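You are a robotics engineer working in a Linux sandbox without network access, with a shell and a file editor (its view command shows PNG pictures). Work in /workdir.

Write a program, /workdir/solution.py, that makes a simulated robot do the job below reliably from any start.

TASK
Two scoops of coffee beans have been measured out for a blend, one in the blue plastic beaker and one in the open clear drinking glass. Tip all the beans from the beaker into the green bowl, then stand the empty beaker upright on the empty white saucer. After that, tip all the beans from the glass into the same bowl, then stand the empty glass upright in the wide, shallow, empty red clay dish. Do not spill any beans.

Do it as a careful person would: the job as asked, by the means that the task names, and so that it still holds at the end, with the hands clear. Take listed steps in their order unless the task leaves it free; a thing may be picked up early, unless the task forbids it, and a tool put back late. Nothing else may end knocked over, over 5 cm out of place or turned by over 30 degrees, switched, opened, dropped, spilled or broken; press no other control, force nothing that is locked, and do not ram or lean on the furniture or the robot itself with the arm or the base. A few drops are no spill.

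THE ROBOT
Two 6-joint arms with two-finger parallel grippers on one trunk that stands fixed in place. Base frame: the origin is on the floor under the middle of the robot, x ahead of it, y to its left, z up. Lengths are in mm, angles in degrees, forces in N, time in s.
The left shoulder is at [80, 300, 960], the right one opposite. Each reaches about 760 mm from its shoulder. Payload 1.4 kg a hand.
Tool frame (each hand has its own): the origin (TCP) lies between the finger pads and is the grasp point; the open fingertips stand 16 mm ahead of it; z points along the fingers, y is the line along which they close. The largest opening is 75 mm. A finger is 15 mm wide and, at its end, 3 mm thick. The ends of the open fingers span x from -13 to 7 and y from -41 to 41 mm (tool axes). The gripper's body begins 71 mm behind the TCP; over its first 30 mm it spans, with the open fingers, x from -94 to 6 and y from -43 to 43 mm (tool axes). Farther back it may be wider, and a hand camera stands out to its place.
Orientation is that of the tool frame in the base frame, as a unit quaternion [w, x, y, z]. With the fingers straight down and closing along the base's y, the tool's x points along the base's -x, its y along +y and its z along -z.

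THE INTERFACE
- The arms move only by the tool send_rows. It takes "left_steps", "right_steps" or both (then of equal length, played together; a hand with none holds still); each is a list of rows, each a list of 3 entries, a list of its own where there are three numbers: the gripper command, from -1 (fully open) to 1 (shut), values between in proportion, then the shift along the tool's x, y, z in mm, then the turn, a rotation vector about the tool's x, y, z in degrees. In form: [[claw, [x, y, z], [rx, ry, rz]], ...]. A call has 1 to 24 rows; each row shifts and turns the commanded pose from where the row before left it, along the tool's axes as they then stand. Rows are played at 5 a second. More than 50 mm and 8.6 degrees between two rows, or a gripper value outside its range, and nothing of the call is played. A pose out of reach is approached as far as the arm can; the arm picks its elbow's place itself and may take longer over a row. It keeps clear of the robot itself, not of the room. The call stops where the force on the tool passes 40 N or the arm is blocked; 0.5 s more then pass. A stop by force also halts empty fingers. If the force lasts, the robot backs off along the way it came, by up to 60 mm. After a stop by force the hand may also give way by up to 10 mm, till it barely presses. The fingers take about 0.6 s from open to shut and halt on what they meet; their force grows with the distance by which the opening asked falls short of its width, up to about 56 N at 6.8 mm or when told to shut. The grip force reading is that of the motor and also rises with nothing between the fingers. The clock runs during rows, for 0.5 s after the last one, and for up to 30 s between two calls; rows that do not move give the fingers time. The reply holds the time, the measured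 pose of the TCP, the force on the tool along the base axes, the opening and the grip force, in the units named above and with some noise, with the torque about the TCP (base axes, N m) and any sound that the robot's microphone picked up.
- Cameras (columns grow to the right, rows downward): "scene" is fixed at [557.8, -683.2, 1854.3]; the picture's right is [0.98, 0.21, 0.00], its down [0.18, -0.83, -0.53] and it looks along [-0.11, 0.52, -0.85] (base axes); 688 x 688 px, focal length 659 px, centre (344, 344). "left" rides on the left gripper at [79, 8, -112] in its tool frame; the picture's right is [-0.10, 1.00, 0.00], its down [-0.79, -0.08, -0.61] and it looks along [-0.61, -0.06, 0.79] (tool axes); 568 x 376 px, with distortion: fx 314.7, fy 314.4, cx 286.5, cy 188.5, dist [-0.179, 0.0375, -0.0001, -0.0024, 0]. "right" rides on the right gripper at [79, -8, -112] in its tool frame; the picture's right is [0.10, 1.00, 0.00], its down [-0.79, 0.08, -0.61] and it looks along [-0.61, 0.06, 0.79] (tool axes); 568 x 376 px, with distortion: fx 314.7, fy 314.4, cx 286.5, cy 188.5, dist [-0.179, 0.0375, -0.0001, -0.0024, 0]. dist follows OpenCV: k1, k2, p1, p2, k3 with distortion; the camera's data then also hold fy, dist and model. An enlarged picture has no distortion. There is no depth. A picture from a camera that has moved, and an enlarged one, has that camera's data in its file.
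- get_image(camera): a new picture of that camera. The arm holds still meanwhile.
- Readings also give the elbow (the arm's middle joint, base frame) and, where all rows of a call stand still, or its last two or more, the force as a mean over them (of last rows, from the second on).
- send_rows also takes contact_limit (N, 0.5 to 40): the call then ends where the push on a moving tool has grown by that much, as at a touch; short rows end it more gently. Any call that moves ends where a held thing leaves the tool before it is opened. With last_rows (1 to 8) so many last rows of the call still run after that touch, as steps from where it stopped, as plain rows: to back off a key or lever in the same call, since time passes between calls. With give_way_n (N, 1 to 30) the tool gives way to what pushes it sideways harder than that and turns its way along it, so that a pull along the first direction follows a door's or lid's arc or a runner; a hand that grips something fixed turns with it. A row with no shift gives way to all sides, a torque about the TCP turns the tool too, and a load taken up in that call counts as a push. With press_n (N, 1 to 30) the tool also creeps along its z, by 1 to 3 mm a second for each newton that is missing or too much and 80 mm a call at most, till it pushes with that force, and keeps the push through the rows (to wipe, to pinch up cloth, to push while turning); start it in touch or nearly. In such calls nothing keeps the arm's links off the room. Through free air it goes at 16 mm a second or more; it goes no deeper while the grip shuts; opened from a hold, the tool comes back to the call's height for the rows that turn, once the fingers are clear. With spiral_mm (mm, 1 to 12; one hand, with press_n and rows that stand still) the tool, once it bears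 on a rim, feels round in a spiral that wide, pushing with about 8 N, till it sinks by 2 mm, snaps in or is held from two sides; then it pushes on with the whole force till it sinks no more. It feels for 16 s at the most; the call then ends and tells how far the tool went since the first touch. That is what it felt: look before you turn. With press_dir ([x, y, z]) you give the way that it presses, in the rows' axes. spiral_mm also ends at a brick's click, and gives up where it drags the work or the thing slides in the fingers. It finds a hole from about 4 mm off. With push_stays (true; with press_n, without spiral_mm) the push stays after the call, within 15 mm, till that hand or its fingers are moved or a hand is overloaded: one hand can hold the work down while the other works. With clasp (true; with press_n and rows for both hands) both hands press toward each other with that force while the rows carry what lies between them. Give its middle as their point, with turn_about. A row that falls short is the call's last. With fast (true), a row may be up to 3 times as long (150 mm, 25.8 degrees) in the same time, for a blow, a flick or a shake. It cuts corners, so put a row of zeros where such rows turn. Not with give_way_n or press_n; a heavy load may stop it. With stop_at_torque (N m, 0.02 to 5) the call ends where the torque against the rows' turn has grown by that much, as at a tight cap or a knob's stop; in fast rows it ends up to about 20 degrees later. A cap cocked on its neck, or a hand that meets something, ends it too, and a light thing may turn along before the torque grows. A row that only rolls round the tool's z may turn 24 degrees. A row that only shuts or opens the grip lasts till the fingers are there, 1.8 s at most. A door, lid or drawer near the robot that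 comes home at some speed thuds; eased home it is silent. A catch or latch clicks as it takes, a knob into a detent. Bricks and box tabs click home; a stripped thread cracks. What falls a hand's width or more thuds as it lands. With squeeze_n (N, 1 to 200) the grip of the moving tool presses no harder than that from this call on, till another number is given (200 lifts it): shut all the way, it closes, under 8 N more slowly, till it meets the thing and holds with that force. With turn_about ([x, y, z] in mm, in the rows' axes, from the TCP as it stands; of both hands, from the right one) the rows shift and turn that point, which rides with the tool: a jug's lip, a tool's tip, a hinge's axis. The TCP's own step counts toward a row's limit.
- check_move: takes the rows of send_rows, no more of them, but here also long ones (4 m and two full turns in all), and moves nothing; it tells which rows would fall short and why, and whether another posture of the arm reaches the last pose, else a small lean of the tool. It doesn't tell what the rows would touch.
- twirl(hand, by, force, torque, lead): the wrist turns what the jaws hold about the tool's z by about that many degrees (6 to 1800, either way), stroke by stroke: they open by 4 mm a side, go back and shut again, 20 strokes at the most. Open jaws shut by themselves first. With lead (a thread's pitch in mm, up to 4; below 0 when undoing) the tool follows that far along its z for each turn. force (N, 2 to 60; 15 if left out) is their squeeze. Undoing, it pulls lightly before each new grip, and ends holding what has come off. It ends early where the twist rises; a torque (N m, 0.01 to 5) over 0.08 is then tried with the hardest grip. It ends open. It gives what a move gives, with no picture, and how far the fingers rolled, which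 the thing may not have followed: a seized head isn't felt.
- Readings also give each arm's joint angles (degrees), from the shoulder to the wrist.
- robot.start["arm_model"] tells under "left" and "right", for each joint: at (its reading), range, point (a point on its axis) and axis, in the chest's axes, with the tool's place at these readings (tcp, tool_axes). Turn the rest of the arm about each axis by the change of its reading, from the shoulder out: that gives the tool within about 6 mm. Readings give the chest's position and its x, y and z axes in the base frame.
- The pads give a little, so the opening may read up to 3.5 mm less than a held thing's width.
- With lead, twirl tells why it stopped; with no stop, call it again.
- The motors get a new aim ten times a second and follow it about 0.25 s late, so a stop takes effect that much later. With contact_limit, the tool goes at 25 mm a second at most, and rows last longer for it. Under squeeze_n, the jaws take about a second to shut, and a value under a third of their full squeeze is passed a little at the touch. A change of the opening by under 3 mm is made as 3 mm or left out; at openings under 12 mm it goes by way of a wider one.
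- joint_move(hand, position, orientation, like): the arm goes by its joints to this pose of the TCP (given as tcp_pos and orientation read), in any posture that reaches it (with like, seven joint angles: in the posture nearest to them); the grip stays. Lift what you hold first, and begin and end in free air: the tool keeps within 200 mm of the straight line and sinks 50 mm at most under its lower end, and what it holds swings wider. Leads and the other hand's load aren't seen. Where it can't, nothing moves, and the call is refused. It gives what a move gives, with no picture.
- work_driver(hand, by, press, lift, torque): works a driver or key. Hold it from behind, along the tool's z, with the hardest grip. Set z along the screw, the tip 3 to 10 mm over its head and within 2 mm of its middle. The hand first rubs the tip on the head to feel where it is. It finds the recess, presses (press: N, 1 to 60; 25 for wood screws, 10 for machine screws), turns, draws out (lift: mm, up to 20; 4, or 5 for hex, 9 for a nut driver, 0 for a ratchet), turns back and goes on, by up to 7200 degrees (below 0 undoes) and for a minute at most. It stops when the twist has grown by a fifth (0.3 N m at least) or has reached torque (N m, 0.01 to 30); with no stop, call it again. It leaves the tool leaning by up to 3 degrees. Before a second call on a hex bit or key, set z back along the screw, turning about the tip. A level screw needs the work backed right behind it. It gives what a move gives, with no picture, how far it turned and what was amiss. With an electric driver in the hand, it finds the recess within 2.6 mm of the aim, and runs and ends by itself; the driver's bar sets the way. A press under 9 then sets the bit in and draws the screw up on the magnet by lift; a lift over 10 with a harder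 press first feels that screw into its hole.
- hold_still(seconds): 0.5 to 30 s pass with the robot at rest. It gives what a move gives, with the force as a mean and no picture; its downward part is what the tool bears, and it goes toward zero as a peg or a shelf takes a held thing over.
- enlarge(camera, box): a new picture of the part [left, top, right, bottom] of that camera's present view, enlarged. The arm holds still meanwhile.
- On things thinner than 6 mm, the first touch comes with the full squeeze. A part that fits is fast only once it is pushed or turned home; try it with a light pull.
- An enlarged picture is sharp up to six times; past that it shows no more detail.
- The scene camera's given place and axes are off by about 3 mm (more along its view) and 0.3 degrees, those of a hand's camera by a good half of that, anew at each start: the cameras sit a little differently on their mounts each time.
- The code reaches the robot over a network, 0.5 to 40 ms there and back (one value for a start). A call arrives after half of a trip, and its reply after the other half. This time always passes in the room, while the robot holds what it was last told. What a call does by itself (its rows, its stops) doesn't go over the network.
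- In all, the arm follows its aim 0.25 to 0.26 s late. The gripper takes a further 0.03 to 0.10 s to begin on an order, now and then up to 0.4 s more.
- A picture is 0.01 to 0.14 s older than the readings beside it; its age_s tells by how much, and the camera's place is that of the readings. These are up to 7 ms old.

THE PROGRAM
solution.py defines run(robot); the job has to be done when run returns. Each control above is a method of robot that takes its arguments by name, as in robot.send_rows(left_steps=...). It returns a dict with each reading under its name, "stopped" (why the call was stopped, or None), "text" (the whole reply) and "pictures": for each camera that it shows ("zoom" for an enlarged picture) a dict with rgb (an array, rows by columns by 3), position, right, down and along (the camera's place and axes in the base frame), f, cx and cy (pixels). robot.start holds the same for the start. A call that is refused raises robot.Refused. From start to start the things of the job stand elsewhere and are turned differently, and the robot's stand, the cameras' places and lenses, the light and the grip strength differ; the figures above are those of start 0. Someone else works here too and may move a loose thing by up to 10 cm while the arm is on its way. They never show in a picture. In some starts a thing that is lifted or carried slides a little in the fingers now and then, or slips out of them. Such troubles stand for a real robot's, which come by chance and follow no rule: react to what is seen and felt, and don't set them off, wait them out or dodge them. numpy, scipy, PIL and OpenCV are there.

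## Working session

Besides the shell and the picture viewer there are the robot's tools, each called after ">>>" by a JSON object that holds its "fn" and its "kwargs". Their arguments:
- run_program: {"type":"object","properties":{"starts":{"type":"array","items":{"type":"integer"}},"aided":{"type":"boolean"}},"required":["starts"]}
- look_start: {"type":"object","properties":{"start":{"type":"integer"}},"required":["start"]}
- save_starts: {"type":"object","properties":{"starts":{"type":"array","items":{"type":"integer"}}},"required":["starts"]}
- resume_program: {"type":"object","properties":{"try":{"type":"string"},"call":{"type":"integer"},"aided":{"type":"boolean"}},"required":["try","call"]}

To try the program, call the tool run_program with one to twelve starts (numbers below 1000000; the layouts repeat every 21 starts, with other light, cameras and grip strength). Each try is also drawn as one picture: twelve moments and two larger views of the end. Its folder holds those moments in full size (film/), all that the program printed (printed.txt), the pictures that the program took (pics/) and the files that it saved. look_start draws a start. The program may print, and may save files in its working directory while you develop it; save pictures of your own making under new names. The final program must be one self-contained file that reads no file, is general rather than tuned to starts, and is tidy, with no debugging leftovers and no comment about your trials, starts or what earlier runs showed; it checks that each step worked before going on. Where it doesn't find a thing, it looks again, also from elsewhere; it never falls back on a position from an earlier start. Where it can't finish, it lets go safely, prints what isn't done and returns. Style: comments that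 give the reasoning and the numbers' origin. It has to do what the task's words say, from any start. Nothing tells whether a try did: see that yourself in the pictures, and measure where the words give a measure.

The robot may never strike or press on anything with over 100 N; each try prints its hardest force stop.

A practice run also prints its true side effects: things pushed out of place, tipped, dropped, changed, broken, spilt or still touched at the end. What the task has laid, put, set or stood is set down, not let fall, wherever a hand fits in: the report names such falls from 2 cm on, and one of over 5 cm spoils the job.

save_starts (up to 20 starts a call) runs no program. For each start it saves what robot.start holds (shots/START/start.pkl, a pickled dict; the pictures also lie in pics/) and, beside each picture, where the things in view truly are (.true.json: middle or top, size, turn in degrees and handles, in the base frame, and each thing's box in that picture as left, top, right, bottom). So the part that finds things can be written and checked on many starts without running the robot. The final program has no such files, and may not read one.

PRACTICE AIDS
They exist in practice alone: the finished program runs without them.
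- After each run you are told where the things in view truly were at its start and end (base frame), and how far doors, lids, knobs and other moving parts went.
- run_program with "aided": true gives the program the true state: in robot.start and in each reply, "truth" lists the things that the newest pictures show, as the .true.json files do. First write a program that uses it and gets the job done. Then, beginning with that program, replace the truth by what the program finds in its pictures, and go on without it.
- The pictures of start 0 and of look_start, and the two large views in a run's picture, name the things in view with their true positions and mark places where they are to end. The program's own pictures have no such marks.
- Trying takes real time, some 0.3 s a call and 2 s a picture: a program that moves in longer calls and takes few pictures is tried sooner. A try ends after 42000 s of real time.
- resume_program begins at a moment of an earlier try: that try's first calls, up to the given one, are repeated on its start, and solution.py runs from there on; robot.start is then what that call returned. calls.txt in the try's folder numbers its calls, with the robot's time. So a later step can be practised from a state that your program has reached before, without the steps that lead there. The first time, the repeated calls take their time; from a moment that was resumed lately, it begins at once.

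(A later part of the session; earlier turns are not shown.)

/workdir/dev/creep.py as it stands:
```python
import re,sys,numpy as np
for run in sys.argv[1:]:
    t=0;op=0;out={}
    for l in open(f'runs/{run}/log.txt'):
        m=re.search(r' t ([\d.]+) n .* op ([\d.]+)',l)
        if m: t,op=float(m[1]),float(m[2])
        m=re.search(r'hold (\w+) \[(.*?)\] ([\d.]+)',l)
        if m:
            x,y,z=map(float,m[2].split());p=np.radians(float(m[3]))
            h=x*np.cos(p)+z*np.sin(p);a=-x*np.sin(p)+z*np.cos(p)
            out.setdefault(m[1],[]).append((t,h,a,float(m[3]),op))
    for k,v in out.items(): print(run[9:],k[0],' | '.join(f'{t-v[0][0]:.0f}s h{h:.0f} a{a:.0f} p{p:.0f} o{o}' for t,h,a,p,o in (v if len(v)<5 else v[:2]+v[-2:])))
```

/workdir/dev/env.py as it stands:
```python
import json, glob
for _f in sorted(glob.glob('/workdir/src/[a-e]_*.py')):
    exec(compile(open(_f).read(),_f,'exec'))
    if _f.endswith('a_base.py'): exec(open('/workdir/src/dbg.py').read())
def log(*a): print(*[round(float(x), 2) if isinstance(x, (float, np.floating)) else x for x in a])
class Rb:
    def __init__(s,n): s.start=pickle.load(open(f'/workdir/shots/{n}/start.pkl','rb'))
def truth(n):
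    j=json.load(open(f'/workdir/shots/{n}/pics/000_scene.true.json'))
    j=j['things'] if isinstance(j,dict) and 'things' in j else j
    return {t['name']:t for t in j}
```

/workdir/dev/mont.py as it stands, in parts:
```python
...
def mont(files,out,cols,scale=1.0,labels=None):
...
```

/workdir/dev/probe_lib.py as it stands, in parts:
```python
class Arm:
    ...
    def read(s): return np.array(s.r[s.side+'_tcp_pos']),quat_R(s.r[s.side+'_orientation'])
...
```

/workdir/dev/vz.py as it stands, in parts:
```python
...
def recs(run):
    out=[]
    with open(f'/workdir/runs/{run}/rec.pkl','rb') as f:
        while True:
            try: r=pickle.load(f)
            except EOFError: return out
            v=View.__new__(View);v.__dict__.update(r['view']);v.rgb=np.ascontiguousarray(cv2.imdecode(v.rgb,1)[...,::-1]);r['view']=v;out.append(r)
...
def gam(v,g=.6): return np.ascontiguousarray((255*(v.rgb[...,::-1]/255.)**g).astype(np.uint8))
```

>>> {"fn": "run_program", "kwargs": {"starts": [112,113,114,115,116,117,118,119,120,121,122,123], "aided": false}}

```text
start 112: the program ran to its end; ended at 255 s after 242 calls; force stops 0; side effects: none; picture: runs/016_start112/film.png
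truly, at the start (base frame, mm): tooth mug middle [507.0, 241.0, 945.0], turned -71.0 degrees; green bowl middle [613.0, 14.0, 938.0], turned -160.0 degrees; saucer middle [640.0, 230.0, 908.0], turned 1.0 degrees; juice glass middle [564.0, -142.0, 945.0], turned 103.0 degrees; clay dish middle [567.0, -288.0, 918.0], turned -7.0 degrees; linen top drawer middle [601.0, -310.0, 738.0], slid to 0.0 (shut 0.0, open 270.0); cutlery top drawer middle [602.0, 300.0, 760.0], slid to 0.0 (shut 0.0, open 270.0); cutlery second drawer middle [602.0, 300.0, 597.0], slid to 0.0 (shut 0.0, open 270.0); linen middle drawer middle [597.0, -310.0, 512.0], slid to -0.0 (shut 0.0, open 270.0); spray bottle middle [300.0, 720.0, 1035.0], turned 90.0 degrees; jar of coffee beans middle [800.0, -150.0, 954.0], turned -90.0 degrees; lid of the coffee beans jar middle [800.0, -150.0, 1004.0], turned -90.0 degrees
truly, at the end (base frame, mm): tooth mug middle [641.0, 225.0, 950.0], turned -71.0 degrees; green bowl middle [613.0, 14.0, 938.0], turned -160.0 degrees; saucer middle [640.0, 230.0, 908.0], turned 1.0 degrees; juice glass middle [569.0, -287.0, 949.0], turned 87.0 degrees; clay dish middle [567.0, -288.0, 918.0], turned -7.0 degrees; spray bottle trigger middle [300.0, 683.0, 1125.0], turned to -0.0 degrees (shut 0.0, open 20.0); spray bottle middle [300.0, 720.0, 1035.0], turned 90.0 degrees; oven temperature dial middle [203.0, 657.0, 795.0], turned to 0.0 degrees (shut 0.0, open 260.0); croquette middle [63.0, 740.0, 915.0], turned 91.0 degrees; croquette middle [28.0, 738.0, 916.0], turned 91.0 degrees; plate of croquettes middle [30.0, 740.0, 908.0], turned 90.0 degrees; croquette middle [-7.0, 740.0, 914.0], turned 94.0 degrees; deep fryer heat dial middle [185.0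, 883.0, 990.0], turned to 270.0 degrees (shut 270.0, open 0.0); oven mode dial middle [-137.0, 657.0, 795.0], turned to 0.0 degrees (shut 0.0, open 270.0)
truly, parts that move: linen top drawer slides from 0 (shut) to 270 (open) mm: 0 at the start, 0 to 0 on the way, 0 at the end; cutlery top drawer slides from 0 (shut) to 270 (open) mm: 0 at the start, 0 to 0 on the way, 0 at the end; cutlery second drawer slides from 0 (shut) to 270 (open) mm: 0 at the start, 0 to 0 on the way, 0 at the end; linen middle drawer slides from 0 (shut) to 270 (open) mm: -0 at the start, -0 to -0 on the way, -0 at the end; spray bottle trigger turns from 0 (shut) to 20 (open) degrees: -0 at the start, -0 to -0 on the way, -0 at the end; deep fryer heat dial turns from 270 (shut) to 0 (open) degrees: 270 at the start, 270 to 270 on the way, 270 at the end; oven temperature dial turns from 0 (shut) to 260 (open) degrees: 0 at the start, 0 to 0 on the way, 0 at the end; oven mode dial turns from 0 (shut) to 270 (open) degrees: 0 at the start, 0 to 0 on the way, 0 at the end
Done: the beans are in the bowl, and both cups stand in their places.

start 113: the program ran to its end; ended at 267 s after 254 calls; force stops 0; side effects: none; picture: runs/016_start113/film.png
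truly, at the start (base frame, mm): tooth mug middle [580.0, 214.0, 945.0], turned -168.0 degrees; green bowl middle [605.0, -22.0, 938.0], turned -172.0 degrees; saucer middle [695.0, 134.0, 908.0], turned 1.0 degrees; juice glass middle [565.0, -166.0, 945.0], turned 9.0 degrees; clay dish middle [707.0, -213.0, 918.0], turned 15.0 degrees; cutlery top drawer middle [652.0, 300.0, 760.0], slid to 0.0 (shut 0.0, open 270.0); linen top drawer middle [651.0, -310.0, 738.0], slid to 0.0 (shut 0.0, open 270.0); cutlery second drawer middle [652.0, 300.0, 597.0], slid to 0.0 (shut 0.0, open 270.0); oven temperature dial middle [253.0, 657.0, 795.0], turned to 0.0 degrees (shut 0.0, open 260.0); sauce bowl middle [820.0, 260.0, 930.0], turned 90.0 degrees; small clay dish middle [810.0, 420.0, 920.0], turned 90.0 degrees; spray bottle middle [350.0, 720.0, 1035.0], turned 90.0 degrees; linen middle drawer middle [647.0, -310.0, 512.0], slid to -0.0 (shut 0.0, open 270.0)
truly, at the end (base frame, mm): tooth mug middle [696.0, 130.0, 950.0], turned -172.0 degrees; green bowl middle [605.0, -22.0, 938.0], turned -172.0 degrees; saucer middle [695.0, 134.0, 908.0], turned 1.0 degrees; juice glass middle [704.0, -212.0, 949.0], turned 1.0 degrees; clay dish middle [707.0, -213.0, 918.0], turned 15.0 degrees; spray bottle trigger middle [350.0, 683.0, 1125.0], turned to -0.0 degrees (shut 0.0, open 20.0); spray bottle middle [350.0, 720.0, 1035.0], turned 90.0 degrees; croquette middle [113.0, 740.0, 915.0], turned 91.0 degrees; croquette middle [78.0, 738.0, 916.0], turned 91.0 degrees; plate of croquettes middle [80.0, 740.0, 908.0], turned 90.0 degrees; oven temperature dial middle [253.0, 657.0, 795.0], turned to 0.0 degrees (shut 0.0, open 260.0); croquette middle [43.0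, 740.0, 914.0], turned 94.0 degrees; deep fryer heat dial middle [235.0, 883.0, 990.0], turned to 270.0 degrees (shut 270.0, open 0.0); oven mode dial middle [-87.0, 657.0, 795.0], turned to 0.0 degrees (shut 0.0, open 270.0); measuring jug middle [-99.0, 800.0, 965.0], turned 0.0 degrees
truly, parts that move: cutlery top drawer slides from 0 (shut) to 270 (open) mm: 0 at the start, 0 to 0 on the way, 0 at the end; linen top drawer slides from 0 (shut) to 270 (open) mm: 0 at the start, 0 to 0 on the way, 0 at the end; cutlery second drawer slides from 0 (shut) to 270 (open) mm: 0 at the start, 0 to 0 on the way, 0 at the end; oven temperature dial turns from 0 (shut) to 260 (open) degrees: 0 at the start, 0 to 0 on the way, 0 at the end; linen middle drawer slides from 0 (shut) to 270 (open) mm: -0 at the start, -0 to -0 on the way, -0 at the end; spray bottle trigger turns from 0 (shut) to 20 (open) degrees: -0 at the start, -0 to -0 on the way, -0 at the end; deep fryer heat dial turns from 270 (shut) to 0 (open) degrees: 270 at the start, 270 to 270 on the way, 270 at the end; oven mode dial turns from 0 (shut) to 270 (open) degrees: 0 at the start, 0 to 0 on the way, 0 at the end
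Done: the beans are in the bowl, and both cups stand in their places.

start 114: the program ran to its end; ended at 284 s after 273 calls; force stops 0; side effects: none; picture: runs/016_start114/film.png
truly, at the start (base frame, mm): tooth mug middle [605.0, 112.0, 945.0], turned -2.0 degrees; green bowl middle [600.0, -20.0, 938.0], turned 90.0 degrees; saucer middle [532.0, 257.0, 908.0], turned 123.0 degrees; juice glass middle [505.0, -165.0, 945.0], turned -36.0 degrees; clay dish middle [595.0, -338.0, 918.0], turned -44.0 degrees; cutlery top drawer middle [602.0, 300.0, 760.0], slid to 0.0 (shut 0.0, open 270.0); linen top drawer middle [601.0, -310.0, 738.0], slid to 0.0 (shut 0.0, open 270.0); cutlery second drawer middle [602.0, 300.0, 597.0], slid to 0.0 (shut 0.0, open 270.0); sauce bowl middle [770.0, 260.0, 930.0], turned 90.0 degrees; small clay dish middle [760.0, 420.0, 920.0], turned 90.0 degrees; linen middle drawer middle [597.0, -310.0, 512.0], slid to -0.0 (shut 0.0, open 270.0); jar of coffee beans middle [800.0, -150.0, 954.0], turned -90.0 degrees; orange half middle [790.0, -490.0, 930.0], turned 90.0 degrees; tomato middle [800.0, 130.0, 928.0], turned 88.0 degrees; lid of the coffee beans jar middle [800.0, -150.0, 1004.0], turned -90.0 degrees; piece of cured cheese middle [836.0, 396.0, 919.0], turned -150.0 degrees
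truly, at the end (base frame, mm): tooth mug middle [532.0, 255.0, 950.0], turned 18.0 degrees; green bowl middle [600.0, -20.0, 938.0], turned 90.0 degrees; saucer middle [532.0, 257.0, 908.0], turned 122.0 degrees; juice glass middle [591.0, -335.0, 949.0], turned -57.0 degrees; clay dish middle [595.0, -338.0, 918.0], turned -44.0 degrees
truly, parts that move: cutlery top drawer slides from 0 (shut) to 270 (open) mm: 0 at the start, 0 to 0 on the way, 0 at the end; linen top drawer slides from 0 (shut) to 270 (open) mm: 0 at the start, 0 to 0 on the way, 0 at the end; cutlery second drawer slides from 0 (shut) to 270 (open) mm: 0 at the start, 0 to 0 on the way, 0 at the end; linen middle drawer slides from 0 (shut) to 270 (open) mm: -0 at the start, -0 to -0 on the way, -0 at the end
Looking again: the glass is out of sight.
Done: the beans are in the bowl, and both cups stand in their places.

start 115: the program ran to its end; ended at 267 s after 253 calls; force stops 0; side effects: none; picture: runs/016_start115/film.png
truly, at the start (base frame, mm): tooth mug middle [500.0, 161.0, 945.0], turned -151.0 degrees; green bowl middle [590.0, -56.0, 938.0], turned -67.0 degrees; saucer middle [632.0, 136.0, 908.0], turned -100.0 degrees; juice glass middle [660.0, -253.0, 945.0], turned 8.0 degrees; clay dish middle [609.0, -411.0, 918.0], turned 15.0 degrees; cutlery top drawer middle [602.0, 250.0, 760.0], slid to 0.0 (shut 0.0, open 270.0); linen top drawer middle [601.0, -360.0, 738.0], slid to 0.0 (shut 0.0, open 270.0); cutlery second drawer middle [602.0, 250.0, 597.0], slid to 0.0 (shut 0.0, open 270.0); small clay dish middle [760.0, 370.0, 920.0], turned 90.0 degrees; oven temperature dial middle [203.0, 607.0, 795.0], turned to 0.0 degrees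 (shut 0.0, open 260.0); sauce bowl middle [770.0, 210.0, 930.0], turned 90.0 degrees; spray bottle middle [300.0, 670.0, 1035.0], turned 90.0 degrees; jar of coffee beans middle [800.0, -200.0, 954.0], turned -90.0 degrees; linen middle drawer middle [597.0, -360.0, 512.0], slid to -0.0 (shut 0.0, open 270.0); lid of the coffee beans jar middle [800.0, -200.0, 1004.0], turned -90.0 degrees; piece of cured cheese middle [836.0, 346.0, 919.0], turned -150.0 degrees
truly, at the end (base frame, mm): tooth mug middle [631.0, 133.0, 950.0], turned -150.0 degrees; green bowl middle [590.0, -56.0, 938.0], turned -67.0 degrees; saucer middle [632.0, 136.0, 908.0], turned -100.0 degrees; juice glass middle [609.0, -411.0, 949.0], turned -8.0 degrees; clay dish middle [609.0, -411.0, 918.0], turned 15.0 degrees; spray bottle trigger middle [300.0, 633.0, 1125.0], turned to -0.0 degrees (shut 0.0, open 20.0); spray bottle middle [300.0, 670.0, 1035.0], turned 90.0 degrees; oven temperature dial middle [203.0, 607.0, 795.0], turned to 0.0 degrees (shut 0.0, open 260.0)
truly, parts that move: cutlery top drawer slides from 0 (shut) to 270 (open) mm: 0 at the start, 0 to 0 on the way, 0 at the end; linen top drawer slides from 0 (shut) to 270 (open) mm: 0 at the start, 0 to 0 on the way, 0 at the end; cutlery second drawer slides from 0 (shut) to 270 (open) mm: 0 at the start, 0 to 0 on the way, 0 at the end; oven temperature dial turns from 0 (shut) to 260 (open) degrees: 0 at the start, 0 to 0 on the way, 0 at the end; linen middle drawer slides from 0 (shut) to 270 (open) mm: -0 at the start, -0 to -0 on the way, -0 at the end; spray bottle trigger turns from 0 (shut) to 20 (open) degrees: -0 at the start, -0 to -0 on the way, -0 at the end; deep fryer heat dial turns from 270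 (shut) to 0 (open) degrees: 270 at the start, 270 to 270 on the way, 270 at the end
Done: the beans are in the bowl, and both cups stand in their places.

start 116: the program ran to its end; ended at 266 s after 255 calls; force stops 0; side effects: none; picture: runs/016_start116/film.png
truly, at the start (base frame, mm): tooth mug middle [540.0, 165.0, 945.0], turned -15.0 degrees; green bowl middle [576.0, 27.0, 938.0], turned 100.0 degrees; saucer middle [629.0, 312.0, 908.0], turned 157.0 degrees; juice glass middle [629.0, -126.0, 945.0], turned -66.0 degrees; clay dish middle [641.0, -260.0, 918.0], turned -97.0 degrees; cutlery top drawer middle [652.0, 350.0, 760.0], slid to 0.0 (shut 0.0, open 270.0); linen top drawer middle [651.0, -260.0, 738.0], slid to 0.0 (shut 0.0, open 270.0); cutlery second drawer middle [652.0, 350.0, 597.0], slid to 0.0 (shut 0.0, open 270.0); sauce bowl middle [820.0, 310.0, 930.0], turned 90.0 degrees; oven temperature dial middle [253.0, 707.0, 795.0], turned to 0.0 degrees (shut 0.0, open 260.0); small clay dish middle [810.0, 470.0, 920.0], turned 90.0 degrees; linen middle drawer middle [647.0, -260.0, 512.0], slid to -0.0 (shut 0.0, open 270.0)
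truly, at the end (base frame, mm): tooth mug middle [631.0, 311.0, 950.0], turned 2.0 degrees; green bowl middle [576.0, 27.0, 938.0], turned 100.0 degrees; saucer middle [629.0, 312.0, 908.0], turned 157.0 degrees; juice glass middle [641.0, -258.0, 949.0], turned -79.0 degrees; clay dish middle [641.0, -260.0, 918.0], turned -97.0 degrees; spray bottle trigger middle [350.0, 733.0, 1125.0], turned to -0.0 degrees (shut 0.0, open 20.0); spray bottle middle [350.0, 770.0, 1035.0], turned 90.0 degrees; oven temperature dial middle [253.0, 707.0, 795.0], turned to 0.0 degrees (shut 0.0, open 260.0); croquette middle [78.0, 788.0, 916.0], turned 91.0 degrees; plate of croquettes middle [80.0, 790.0, 908.0], turned 90.0 degrees; oven mode dial middle [-87.0, 707.0, 795.0], turned to 0.0 degrees (shut 0.0, open 270.0)
truly, parts that move: cutlery top drawer slides from 0 (shut) to 270 (open) mm: 0 at the start, 0 to 0 on the way, 0 at the end; linen top drawer slides from 0 (shut) to 270 (open) mm: 0 at the start, 0 to 0 on the way, 0 at the end; cutlery second drawer slides from 0 (shut) to 270 (open) mm: 0 at the start, 0 to 0 on the way, 0 at the end; oven temperature dial turns from 0 (shut) to 260 (open) degrees: 0 at the start, 0 to 0 on the way, 0 at the end; linen middle drawer slides from 0 (shut) to 270 (open) mm: -0 at the start, -0 to -0 on the way, -0 at the end; spray bottle trigger turns from 0 (shut) to 20 (open) degrees: -0 at the start, -0 to -0 on the way, -0 at the end; oven mode dial turns from 0 (shut) to 270 (open) degrees: 0 at the start, 0 to 0 on the way, 0 at the end; deep fryer heat dial turns from 270 (shut) to 0 (open) degrees: 270 at the start, 270 to 270 on the way, 270 at the end
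Done: the beans are in the bowl, and both cups stand in their places.

start 117: the program ran to its end; ended at 265 s after 254 calls; force stops 0; side effects: none; picture: runs/016_start117/film.png
truly, at the start (base frame, mm): tooth mug middle [555.0, 141.0, 945.0], turned -111.0 degrees; green bowl middle [563.0, -55.0, 938.0], turned -88.0 degrees; saucer middle [681.0, 202.0, 908.0], turned 174.0 degrees; juice glass middle [619.0, -218.0, 945.0], turned 4.0 degrees; clay dish middle [614.0, -411.0, 918.0], turned 28.0 degrees; cutlery top drawer middle [652.0, 250.0, 760.0], slid to 0.0 (shut 0.0, open 270.0); linen top drawer middle [651.0, -360.0, 738.0], slid to 0.0 (shut 0.0, open 270.0); oven temperature dial middle [253.0, 607.0, 795.0], turned to 0.0 degrees (shut 0.0, open 260.0); cutlery second drawer middle [652.0, 250.0, 597.0], slid to 0.0 (shut 0.0, open 270.0); spray bottle middle [350.0, 670.0, 1035.0], turned 90.0 degrees; spray bottle trigger middle [350.0, 633.0, 1125.0], turned to -0.0 degrees (shut 0.0, open 20.0); small clay dish middle [810.0, 370.0, 920.0], turned 90.0 degrees; sauce bowl middle [820.0, 210.0, 930.0], turned 90.0 degrees
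truly, at the end (base frame, mm): tooth mug middle [680.0, 200.0, 950.0], turned -103.0 degrees; green bowl middle [563.0, -55.0, 938.0], turned -88.0 degrees; saucer middle [681.0, 202.0, 908.0], turned 174.0 degrees; juice glass middle [610.0, -409.0, 949.0], turned -15.0 degrees; clay dish middle [614.0, -411.0, 918.0], turned 28.0 degrees; spray bottle trigger middle [350.0, 633.0, 1125.0], turned to -0.0 degrees (shut 0.0, open 20.0); spray bottle middle [350.0, 670.0, 1035.0], turned 90.0 degrees; croquette middle [78.0, 688.0, 916.0], turned 91.0 degrees; plate of croquettes middle [80.0, 690.0, 908.0], turned 90.0 degrees; croquette middle [43.0, 690.0, 914.0], turned 94.0 degrees; oven temperature dial middle [253.0, 607.0, 795.0], turned to 0.0 degrees (shut 0.0, open 260.0); deep fryer heat dial middle [235.0, 833.0, 990.0], turned to 270.0 degrees (shut 270.0, open 0.0); oven mode dial middle [-87.0, 607.0, 795.0], turned to 0.0 degrees (shut 0.0, open 270.0); measuring jug middle [-99.0, 750.0, 965.0], turned 0.0 degrees
truly, parts that move: cutlery top drawer slides from 0 (shut) to 270 (open) mm: 0 at the start, 0 to 0 on the way, 0 at the end; linen top drawer slides from 0 (shut) to 270 (open) mm: 0 at the start, 0 to 0 on the way, 0 at the end; oven temperature dial turns from 0 (shut) to 260 (open) degrees: 0 at the start, 0 to 0 on the way, 0 at the end; cutlery second drawer slides from 0 (shut) to 270 (open) mm: 0 at the start, 0 to 0 on the way, 0 at the end; spray bottle trigger turns from 0 (shut) to 20 (open) degrees: -0 at the start, -0 to -0 on the way, -0 at the end; deep fryer heat dial turns from 270 (shut) to 0 (open) degrees: 270 at the start, 270 to 270 on the way, 270 at the end; oven mode dial turns from 0 (shut) to 270 (open) degrees: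 0 at the start, 0 to 0 on the way, 0 at the end
Done: the beans are in the bowl, and both cups stand in their places.

start 118: the program ran to its end; ended at 257 s after 245 calls; force stops 0; side effects: none; picture: runs/016_start118/film.png
truly, at the start (base frame, mm): tooth mug middle [486.0, 152.0, 945.0], turned -173.0 degrees; green bowl middle [580.0, -5.0, 938.0], turned 176.0 degrees; saucer middle [618.0, 261.0, 908.0], turned -55.0 degrees; juice glass middle [531.0, -145.0, 945.0], turned -123.0 degrees; clay dish middle [630.0, -310.0, 918.0], turned -121.0 degrees; cutlery top drawer middle [602.0, 300.0, 760.0], slid to 0.0 (shut 0.0, open 270.0); linen top drawer middle [601.0, -310.0, 738.0], slid to 0.0 (shut 0.0, open 270.0); cutlery second drawer middle [602.0, 300.0, 597.0], slid to 0.0 (shut 0.0, open 270.0); sauce bowl middle [770.0, 260.0, 930.0], turned 90.0 degrees; small clay dish middle [760.0, 420.0, 920.0], turned 90.0 degrees; oven temperature dial middle [203.0, 657.0, 795.0], turned to 0.0 degrees (shut 0.0, open 260.0); linen middle drawer middle [597.0, -310.0, 512.0], slid to -0.0 (shut 0.0, open 270.0); jar of coffee beans middle [800.0, -150.0, 954.0], turned -90.0 degrees; tomato middle [800.0, 130.0, 928.0], turned 88.0 degrees; spray bottle middle [300.0, 720.0, 1035.0], turned 90.0 degrees; lid of the coffee beans jar middle [800.0, -150.0, 1004.0], turned -90.0 degrees
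truly, at the end (base frame, mm): tooth mug middle [617.0, 257.0, 950.0], turned -158.0 degrees; green bowl middle [580.0, -5.0, 938.0], turned 176.0 degrees; saucer middle [618.0, 261.0, 908.0], turned -55.0 degrees; juice glass middle [631.0, -309.0, 949.0], turned -143.0 degrees; clay dish middle [630.0, -310.0, 918.0], turned -121.0 degrees; spray bottle trigger middle [300.0, 683.0, 1125.0], turned to -0.0 degrees (shut 0.0, open 20.0); spray bottle middle [300.0, 720.0, 1035.0], turned 90.0 degrees; oven temperature dial middle [203.0, 657.0, 795.0], turned to 0.0 degrees (shut 0.0, open 260.0); croquette middle [63.0, 740.0, 915.0], turned 91.0 degrees; croquette middle [28.0, 738.0, 916.0], turned 91.0 degrees; plate of croquettes middle [30.0, 740.0, 908.0], turned 90.0 degrees; deep fryer heat dial middle [185.0, 883.0, 990.0], turned to 270.0 degrees (shut 270.0, open 0.0); oven mode dial middle [-137.0, 657.0, 795.0], turned to 0.0 degrees (shut 0.0, open 270.0)
truly, parts that move: cutlery top drawer slides from 0 (shut) to 270 (open) mm: 0 at the start, 0 to 0 on the way, 0 at the end; linen top drawer slides from 0 (shut) to 270 (open) mm: 0 at the start, 0 to 0 on the way, 0 at the end; cutlery second drawer slides from 0 (shut) to 270 (open) mm: 0 at the start, 0 to 0 on the way, 0 at the end; oven temperature dial turns from 0 (shut) to 260 (open) degrees: 0 at the start, 0 to 0 on the way, 0 at the end; linen middle drawer slides from 0 (shut) to 270 (open) mm: -0 at the start, -0 to -0 on the way, -0 at the end; spray bottle trigger turns from 0 (shut) to 20 (open) degrees: -0 at the start, -0 to -0 on the way, -0 at the end; deep fryer heat dial turns from 270 (shut) to 0 (open) degrees: 270 at the start, 270 to 270 on the way, 270 at the end; oven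 mode dial turns from 0 (shut) to 270 (open) degrees: 0 at the start, 0 to 0 on the way, 0 at the end
Done: the beans are in the bowl, and both cups stand in their places.

start 119: the program ran to its end; ended at 273 s after 278 calls; force stops 0; side effects: none; picture: runs/016_start119/film.png
truly, at the start (base frame, mm): tooth mug middle [540.0, 70.0, 945.0], turned 90.0 degrees; green bowl middle [566.0, -69.0, 938.0], turned 105.0 degrees; saucer middle [591.0, 197.0, 908.0], turned -126.0 degrees; juice glass middle [562.0, -265.0, 945.0], turned 159.0 degrees; clay dish middle [542.0, -408.0, 918.0], turned 169.0 degrees; cutlery top drawer middle [602.0, 250.0, 760.0], slid to 0.0 (shut 0.0, open 270.0); linen top drawer middle [601.0, -360.0, 738.0], slid to 0.0 (shut 0.0, open 270.0); cutlery second drawer middle [602.0, 250.0, 597.0], slid to 0.0 (shut 0.0, open 270.0); small clay dish middle [760.0, 370.0, 920.0], turned 90.0 degrees; sauce bowl middle [770.0, 210.0, 930.0], turned 90.0 degrees
truly, at the end (base frame, mm): tooth mug middle [597.0, 196.0, 950.0], turned 104.0 degrees; green bowl middle [566.0, -69.0, 938.0], turned 105.0 degrees; saucer middle [591.0, 197.0, 908.0], turned -126.0 degrees; juice glass middle [547.0, -409.0, 949.0], turned 142.0 degrees; clay dish middle [542.0, -408.0, 918.0], turned 169.0 degrees
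truly, parts that move: cutlery top drawer slides from 0 (shut) to 270 (open) mm: 0 at the start, 0 to 0 on the way, 0 at the end; linen top drawer slides from 0 (shut) to 270 (open) mm: 0 at the start, 0 to 0 on the way, 0 at the end; cutlery second drawer slides from 0 (shut) to 270 (open) mm: 0 at the start, 0 to 0 on the way, 0 at the end; oven temperature dial turns from 0 (shut) to 260 (open) degrees: 0 at the start, 0 to 0 on the way, 0 at the end; deep fryer heat dial turns from 270 (shut) to 0 (open) degrees: 270 at the start, 270 to 270 on the way, 270 at the end
Done: the beans are in the bowl, and both cups stand in their places.

start 120: the program ran to its end; ended at 274 s after 267 calls; force stops 0; side effects: none; picture: runs/016_start120/film.png
truly, at the start (base frame, mm): tooth mug middle [518.0, 154.0, 945.0], turned 26.0 degrees; green bowl middle [534.0, -28.0, 938.0], turned -178.0 degrees; saucer middle [634.0, 183.0, 908.0], turned 91.0 degrees; juice glass middle [620.0, -200.0, 945.0], turned -95.0 degrees; clay dish middle [539.0, -360.0, 918.0], turned 110.0 degrees; cutlery top drawer middle [602.0, 250.0, 760.0], slid to 0.0 (shut 0.0, open 270.0); linen top drawer middle [601.0, -360.0, 738.0], slid to 0.0 (shut 0.0, open 270.0); cutlery second drawer middle [602.0, 250.0, 597.0], slid to 0.0 (shut 0.0, open 270.0); sauce bowl middle [770.0, 210.0, 930.0], turned 90.0 degrees
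truly, at the end (base frame, mm): tooth mug middle [633.0, 186.0, 950.0], turned 32.0 degrees; green bowl middle [534.0, -28.0, 938.0], turned -178.0 degrees; saucer middle [634.0, 183.0, 908.0], turned 91.0 degrees; juice glass middle [538.0, -357.0, 949.0], turned -112.0 degrees; clay dish middle [539.0, -360.0, 918.0], turned 110.0 degrees
truly, parts that move: cutlery top drawer slides from 0 (shut) to 270 (open) mm: 0 at the start, 0 to 0 on the way, 0 at the end; linen top drawer slides from 0 (shut) to 270 (open) mm: 0 at the start, 0 to 0 on the way, 0 at the end; cutlery second drawer slides from 0 (shut) to 270 (open) mm: 0 at the start, 0 to 0 on the way, 0 at the end
Done: the beans are in the bowl, and both cups stand in their places.

start 121: the program ran to its end; ended at 259 s after 250 calls; force stops 0; side effects: none; picture: runs/016_start121/film.png
truly, at the start (base frame, mm): tooth mug middle [513.0, 161.0, 945.0], turned 168.0 degrees; green bowl middle [633.0, 22.0, 938.0], turned -179.0 degrees; saucer middle [568.0, 293.0, 908.0], turned 80.0 degrees; juice glass middle [619.0, -124.0, 945.0], turned 67.0 degrees; clay dish middle [529.0, -273.0, 918.0], turned 65.0 degrees; cutlery top drawer middle [602.0, 350.0, 760.0], slid to 0.0 (shut 0.0, open 270.0); linen top drawer middle [601.0, -260.0, 738.0], slid to 0.0 (shut 0.0, open 270.0); cutlery second drawer middle [602.0, 350.0, 597.0], slid to 0.0 (shut 0.0, open 270.0); sauce bowl middle [770.0, 310.0, 930.0], turned 90.0 degrees; small clay dish middle [760.0, 470.0, 920.0], turned 90.0 degrees; tomato middle [800.0, 180.0, 928.0], turned 88.0 degrees; tomato middle [802.0, 121.0, 926.0], turned 93.0 degrees
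truly, at the end (base frame, mm): tooth mug middle [569.0, 289.0, 950.0], turned -176.0 degrees; green bowl middle [633.0, 22.0, 938.0], turned -179.0 degrees; saucer middle [568.0, 293.0, 908.0], turned 80.0 degrees; juice glass middle [533.0, -272.0, 949.0], turned 53.0 degrees; clay dish middle [529.0, -273.0, 918.0], turned 65.0 degrees; spray bottle trigger middle [300.0, 733.0, 1125.0], turned to -0.0 degrees (shut 0.0, open 20.0); spray bottle middle [300.0, 770.0, 1035.0], turned 90.0 degrees; oven temperature dial middle [203.0, 707.0, 795.0], turned to 0.0 degrees (shut 0.0, open 260.0); croquette middle [63.0, 790.0, 915.0], turned 91.0 degrees; croquette middle [28.0, 788.0, 916.0], turned 91.0 degrees; plate of croquettes middle [30.0, 790.0, 908.0], turned 90.0 degrees
truly, parts that move: cutlery top drawer slides from 0 (shut) to 270 (open) mm: 0 at the start, 0 to 0 on the way, 0 at the end; linen top drawer slides from 0 (shut) to 270 (open) mm: 0 at the start, 0 to 0 on the way, 0 at the end; cutlery second drawer slides from 0 (shut) to 270 (open) mm: 0 at the start, 0 to 0 on the way, 0 at the end; spray bottle trigger turns from 0 (shut) to 20 (open) degrees: -0 at the start, -0 to -0 on the way, -0 at the end; oven temperature dial turns from 0 (shut) to 260 (open) degrees: 0 at the start, 0 to 0 on the way, 0 at the end
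Done: the beans are in the bowl, and both cups stand in their places.

start 122: the program ran to its end; ended at 263 s after 258 calls; force stops 0; side effects: none; picture: runs/016_start122/film.png
truly, at the start (base frame, mm): tooth mug middle [603.0, 97.0, 945.0], turned -119.0 degrees; green bowl middle [465.0, -74.0, 938.0], turned 1.0 degrees; saucer middle [465.0, 211.0, 908.0], turned 11.0 degrees; juice glass middle [528.0, -232.0, 945.0], turned 13.0 degrees; clay dish middle [555.0, -394.0, 918.0], turned 119.0 degrees; cutlery top drawer middle [552.0, 250.0, 760.0], slid to 0.0 (shut 0.0, open 270.0); linen top drawer middle [551.0, -360.0, 738.0], slid to 0.0 (shut 0.0, open 270.0); cutlery second drawer middle [552.0, 250.0, 597.0], slid to 0.0 (shut 0.0, open 270.0); spray bottle middle [250.0, 670.0, 1035.0], turned 90.0 degrees; small clay dish middle [710.0, 370.0, 920.0], turned 90.0 degrees; spray bottle trigger middle [250.0, 633.0, 1125.0], turned to -0.0 degrees (shut 0.0, open 20.0); sauce bowl middle [720.0, 210.0, 930.0], turned 90.0 degrees; linen middle drawer middle [547.0, -360.0, 512.0], slid to -0.0 (shut 0.0, open 270.0)
truly, at the end (base frame, mm): tooth mug middle [473.0, 207.0, 950.0], turned -118.0 degrees; green bowl middle [465.0, -74.0, 938.0], turned 1.0 degrees; saucer middle [465.0, 211.0, 908.0], turned 11.0 degrees; juice glass middle [553.0, -393.0, 949.0], turned -10.0 degrees; clay dish middle [555.0, -394.0, 918.0], turned 119.0 degrees; spray bottle trigger middle [250.0, 633.0, 1125.0], turned to -0.0 degrees (shut 0.0, open 20.0); spray bottle middle [250.0, 670.0, 1035.0], turned 90.0 degrees; oven temperature dial middle [153.0, 607.0, 795.0], turned to 0.0 degrees (shut 0.0, open 260.0);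 croquette middle [13.0, 690.0, 915.0], turned 91.0 degrees; croquette middle [-22.0, 688.0, 916.0], turned 91.0 degrees; plate of croquettes middle [-20.0, 690.0, 908.0], turned 90.0 degrees; croquette middle [-57.0, 690.0, 914.0], turned 94.0 degrees; deep fryer heat dial middle [135.0, 833.0, 990.0], turned to 270.0 degrees (shut 270.0, open 0.0)
truly, parts that move: cutlery top drawer slides from 0 (shut) to 270 (open) mm: 0 at the start, 0 to 0 on the way, 0 at the end; linen top drawer slides from 0 (shut) to 270 (open) mm: 0 at the start, 0 to 0 on the way, 0 at the end; cutlery second drawer slides from 0 (shut) to 270 (open) mm: 0 at the start, 0 to 0 on the way, 0 at the end; spray bottle trigger turns from 0 (shut) to 20 (open) degrees: -0 at the start, -0 to -0 on the way, -0 at the end; linen middle drawer slides from 0 (shut) to 270 (open) mm: -0 at the start, -0 to -0 on the way, -0 at the end; deep fryer heat dial turns from 270 (shut) to 0 (open) degrees: 270 at the start, 270 to 270 on the way, 270 at the end; oven temperature dial turns from 0 (shut) to 260 (open) degrees: 0 at the start, 0 to 0 on the way, 0 at the end
Done: the beans are in the bowl, and both cups stand in their places.

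start 123: the program ran to its end; ended at 246 s after 234 calls; force stops 0; side effects: none; picture: runs/016_start123/film.png
truly, at the start (base frame, mm): tooth mug middle [571.0, 204.0, 945.0], turned -59.0 degrees; green bowl middle [648.0, 8.0, 938.0], turned 48.0 degrees; saucer middle [690.0, 200.0, 908.0], turned 90.0 degrees; juice glass middle [538.0, -166.0, 945.0], turned 129.0 degrees; clay dish middle [618.0, -310.0, 918.0], turned -89.0 degrees; cutlery top drawer middle [652.0, 300.0, 760.0], slid to 0.0 (shut 0.0, open 270.0); linen top drawer middle [651.0, -310.0, 738.0], slid to 0.0 (shut 0.0, open 270.0); cutlery second drawer middle [652.0, 300.0, 597.0], slid to 0.0 (shut 0.0, open 270.0); sauce bowl middle [820.0, 260.0, 930.0], turned 90.0 degrees; small clay dish middle [810.0, 420.0, 920.0], turned 90.0 degrees; spray bottle middle [350.0, 720.0, 1035.0], turned 90.0 degrees; linen middle drawer middle [647.0, -310.0, 512.0], slid to -0.0 (shut 0.0, open 270.0)
truly, at the end (base frame, mm): tooth mug middle [690.0, 196.0, 950.0], turned -58.0 degrees; green bowl middle [648.0, 8.0, 938.0], turned 48.0 degrees; saucer middle [690.0, 200.0, 908.0], turned 90.0 degrees; juice glass middle [618.0, -308.0, 949.0], turned 111.0 degrees; clay dish middle [618.0, -310.0, 918.0], turned -89.0 degrees; spray bottle trigger middle [350.0, 683.0, 1125.0], turned to -0.0 degrees (shut 0.0, open 20.0); spray bottle middle [350.0, 720.0, 1035.0], turned 90.0 degrees; croquette middle [113.0, 740.0, 915.0], turned 91.0 degrees; oven temperature dial middle [253.0, 657.0, 795.0], turned to 0.0 degrees (shut 0.0, open 260.0); croquette middle [78.0, 738.0, 916.0], turned 91.0 degrees; plate of croquettes middle [80.0, 740.0, 908.0],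 turned 90.0 degrees; deep fryer heat dial middle [235.0, 883.0, 990.0], turned to 270.0 degrees (shut 270.0, open 0.0); oven mode dial middle [-87.0, 657.0, 795.0], turned to 0.0 degrees (shut 0.0, open 270.0)
truly, parts that move: cutlery top drawer slides from 0 (shut) to 270 (open) mm: 0 at the start, 0 to 0 on the way, 0 at the end; linen top drawer slides from 0 (shut) to 270 (open) mm: 0 at the start, 0 to 0 on the way, 0 at the end; cutlery second drawer slides from 0 (shut) to 270 (open) mm: 0 at the start, 0 to 0 on the way, 0 at the end; linen middle drawer slides from 0 (shut) to 270 (open) mm: -0 at the start, -0 to -0 on the way, -0 at the end; spray bottle trigger turns from 0 (shut) to 20 (open) degrees: -0 at the start, -0 to -0 on the way, -0 at the end; deep fryer heat dial turns from 270 (shut) to 0 (open) degrees: 270 at the start, 270 to 270 on the way, 270 at the end; oven mode dial turns from 0 (shut) to 270 (open) degrees: 0 at the start, 0 to 0 on the way, 0 at the end; oven temperature dial turns from 0 (shut) to 260 (open) degrees: 0 at the start, 0 to 0 on the way, 0 at the end
Done: the beans are in the bowl, and both cups stand in their places.
```

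```bash
cd /workdir && python3 dev/spill2.py $(cd runs; ls -d 016_*) | tr '\n' ';'; echo; for r in runs/016_*; do echo -n "${r:14}: "; grep -h -e EMPTY -e HEAP $r/log.txt | awk '/EMPTY/{printf "%s ",$3} /HEAP/{printf "H%d ",$2}'; echo -n '| '; done; echo; python3 dev/creep.py $(cd runs; ls -d 016_*) | sed -e 's/ o[0-9.]*//g' | awk '{print $1,$2,$4,$5,$6,"->",$(NF-3),$(NF-2),$(NF-1),$NF}' | paste - -
```

```text
016_start112 0 candidates;016_start113 1 candidates;016_start114 3 candidates;016_start115 0 candidates;016_start116 0 candidates;016_start117 0 candidates;016_start118 0 candidates;016_start119 1 candidates;016_start120 0 candidates;016_start121 2 candidates;016_start122 1 candidates;016_start123 0 candidates;
112: 0.64 H854 0.57 H2027 | 113: 0.75 H1170 0.55 H2572 | 114: 0.36 H2198 0.45 H3719 | 115: 0.56 H1007 1.0 H1155 | 116: 0.64 H2599 0.58 H2958 | 117: 0.63 H2524 0.42 H3525 | 118: 0.58 H1900 0.94 H3385 | 119: 0.55 H1015 0.75 H2244 | 120: 0.33 H2988 0.76 H4570 | 121: 0.41 H358 1.0 H1437 | 122: 0.49 H748 0.58 H1721 | 123: 0.75 H2335 1.0 H3149 | 
112 b h53 a7 p28 -> 58s h52 a5 p30	112 g h53 a5 p28 -> 53s h54 a3 p29
113 b h50 a6 p28 -> 53s h49 a3 p28	113 g h53 a5 p28 -> 64s h53 a5 p29
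114 b h51 a4 p29 -> 60s h50 a5 p29	114 g h52 a7 p28 -> 60s h51 a5 p33
115 b h52 a7 p28 -> 59s h52 a8 p29	115 g h53 a4 p29 -> 63s h53 a4 p30
116 b h52 a5 p28 -> 60s h52 a6 p28	116 g h49 a4 p28 -> 64s h50 a5 p28
117 b h55 a4 p28 -> 64s h54 a2 p28	117 g h53 a5 p28 -> 61s h53 a8 p32
118 b h58 a3 p24 -> 60s h58 a3 p24	118 g h52 a5 p28 -> 63s h42 a8 p40
119 b h52 a7 p29 -> 63s h38 a6 p41	119 g h52 a8 p27 -> 66s h40 a8 p35
120 b h54 a3 p27 -> 59s h54 a4 p28	120 g h52 a6 p28 -> 74s h53 a5 p29
121 b h53 a4 p27 -> 61s h54 a4 p28	121 g h52 a5 p28 -> 58s h52 a7 p26
122 b h50 a7 p28 -> 62s h44 a13 p33	122 g h55 a4 p28 -> 63s h42 a6 p34
123 b h51 a6 p27 -> 56s h51 a6 p28	123 g h53 a5 p28 -> 52s h52 a6 p29
```

View /workdir/pics/spill.png

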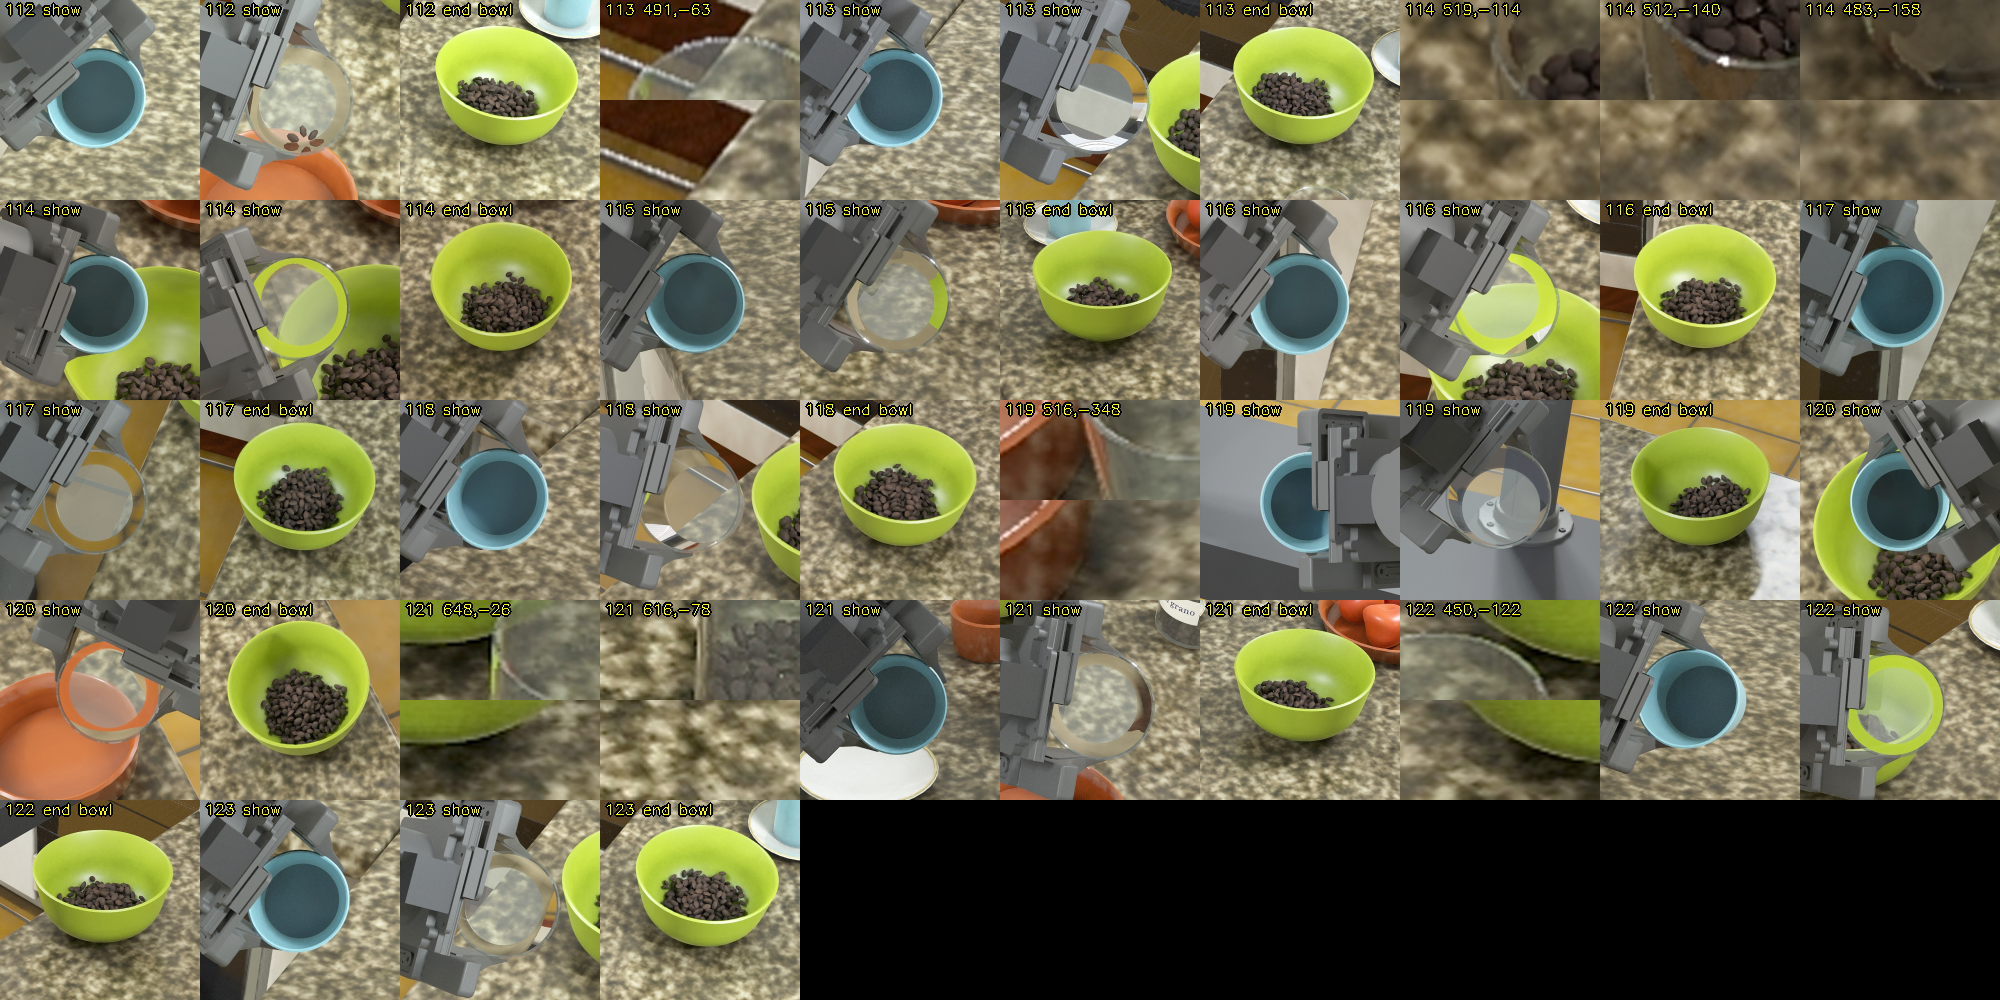

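```bash
cd /workdir && grep -e ' pour' -e ' show' -e EMPTY runs/016_start112/log.txt | tr -s ' ' | cut -c1-170; cat > dev/t45.py <<'E'
exec(open('dev/env.py').read());exec(open('dev/vz.py').read())
keep=lambda *a:None
ims=[];labs=[]
for run in sys.argv[1:]:
  for r in recs(run):
    if r['tag'] in('show','shaken') and r['held'][0]=='glass' or r['tag']=='end glass':
        ims.append(cv2.resize(gam(r['view'],1),(400,400),interpolation=cv2.INTER_AREA));labs.append(run[9:]+r['tag'])
mont(ims,'pics/show.png',5,labels=labs)
E
python3 dev/t45.py 016_start112 016_start122; for r in runs/01[0-6]_*; do grep ' pour' $r/log.txt | awk '{printf "%s ",$4}'; done | tr ' ' '\n' | sort | uniq -c
```

```text
 pour 49.84 to 130 step 12.0 turn -45,-65,-75,-65,-45 spout -55,-45,-35,-35,-40 pull 20,0,0,10,20 rise 59,15,25,36,56 slack 10,7,7,7,6
 show 1.62 -30 0 500 201.12 [506.3 570. 900. ] 0
EMPTY? beaker 0.64 86.5 visible 0.45
 pour 66.64 to 120 step 12.0 turn 35,55,60,50,55 spout 65,50,45,45,40 pull 0,10,0,10,20 rise 64,17,34,45,46 slack 8,7,7,6,6
 show 3.11 0 0 540 200.98 [ 543.2 -190.5 900. ] 0
EMPTY? glass 0.57 86.5 visible 0.66
      2 115
     28 120
     19 125
     13 130
     64 135
```

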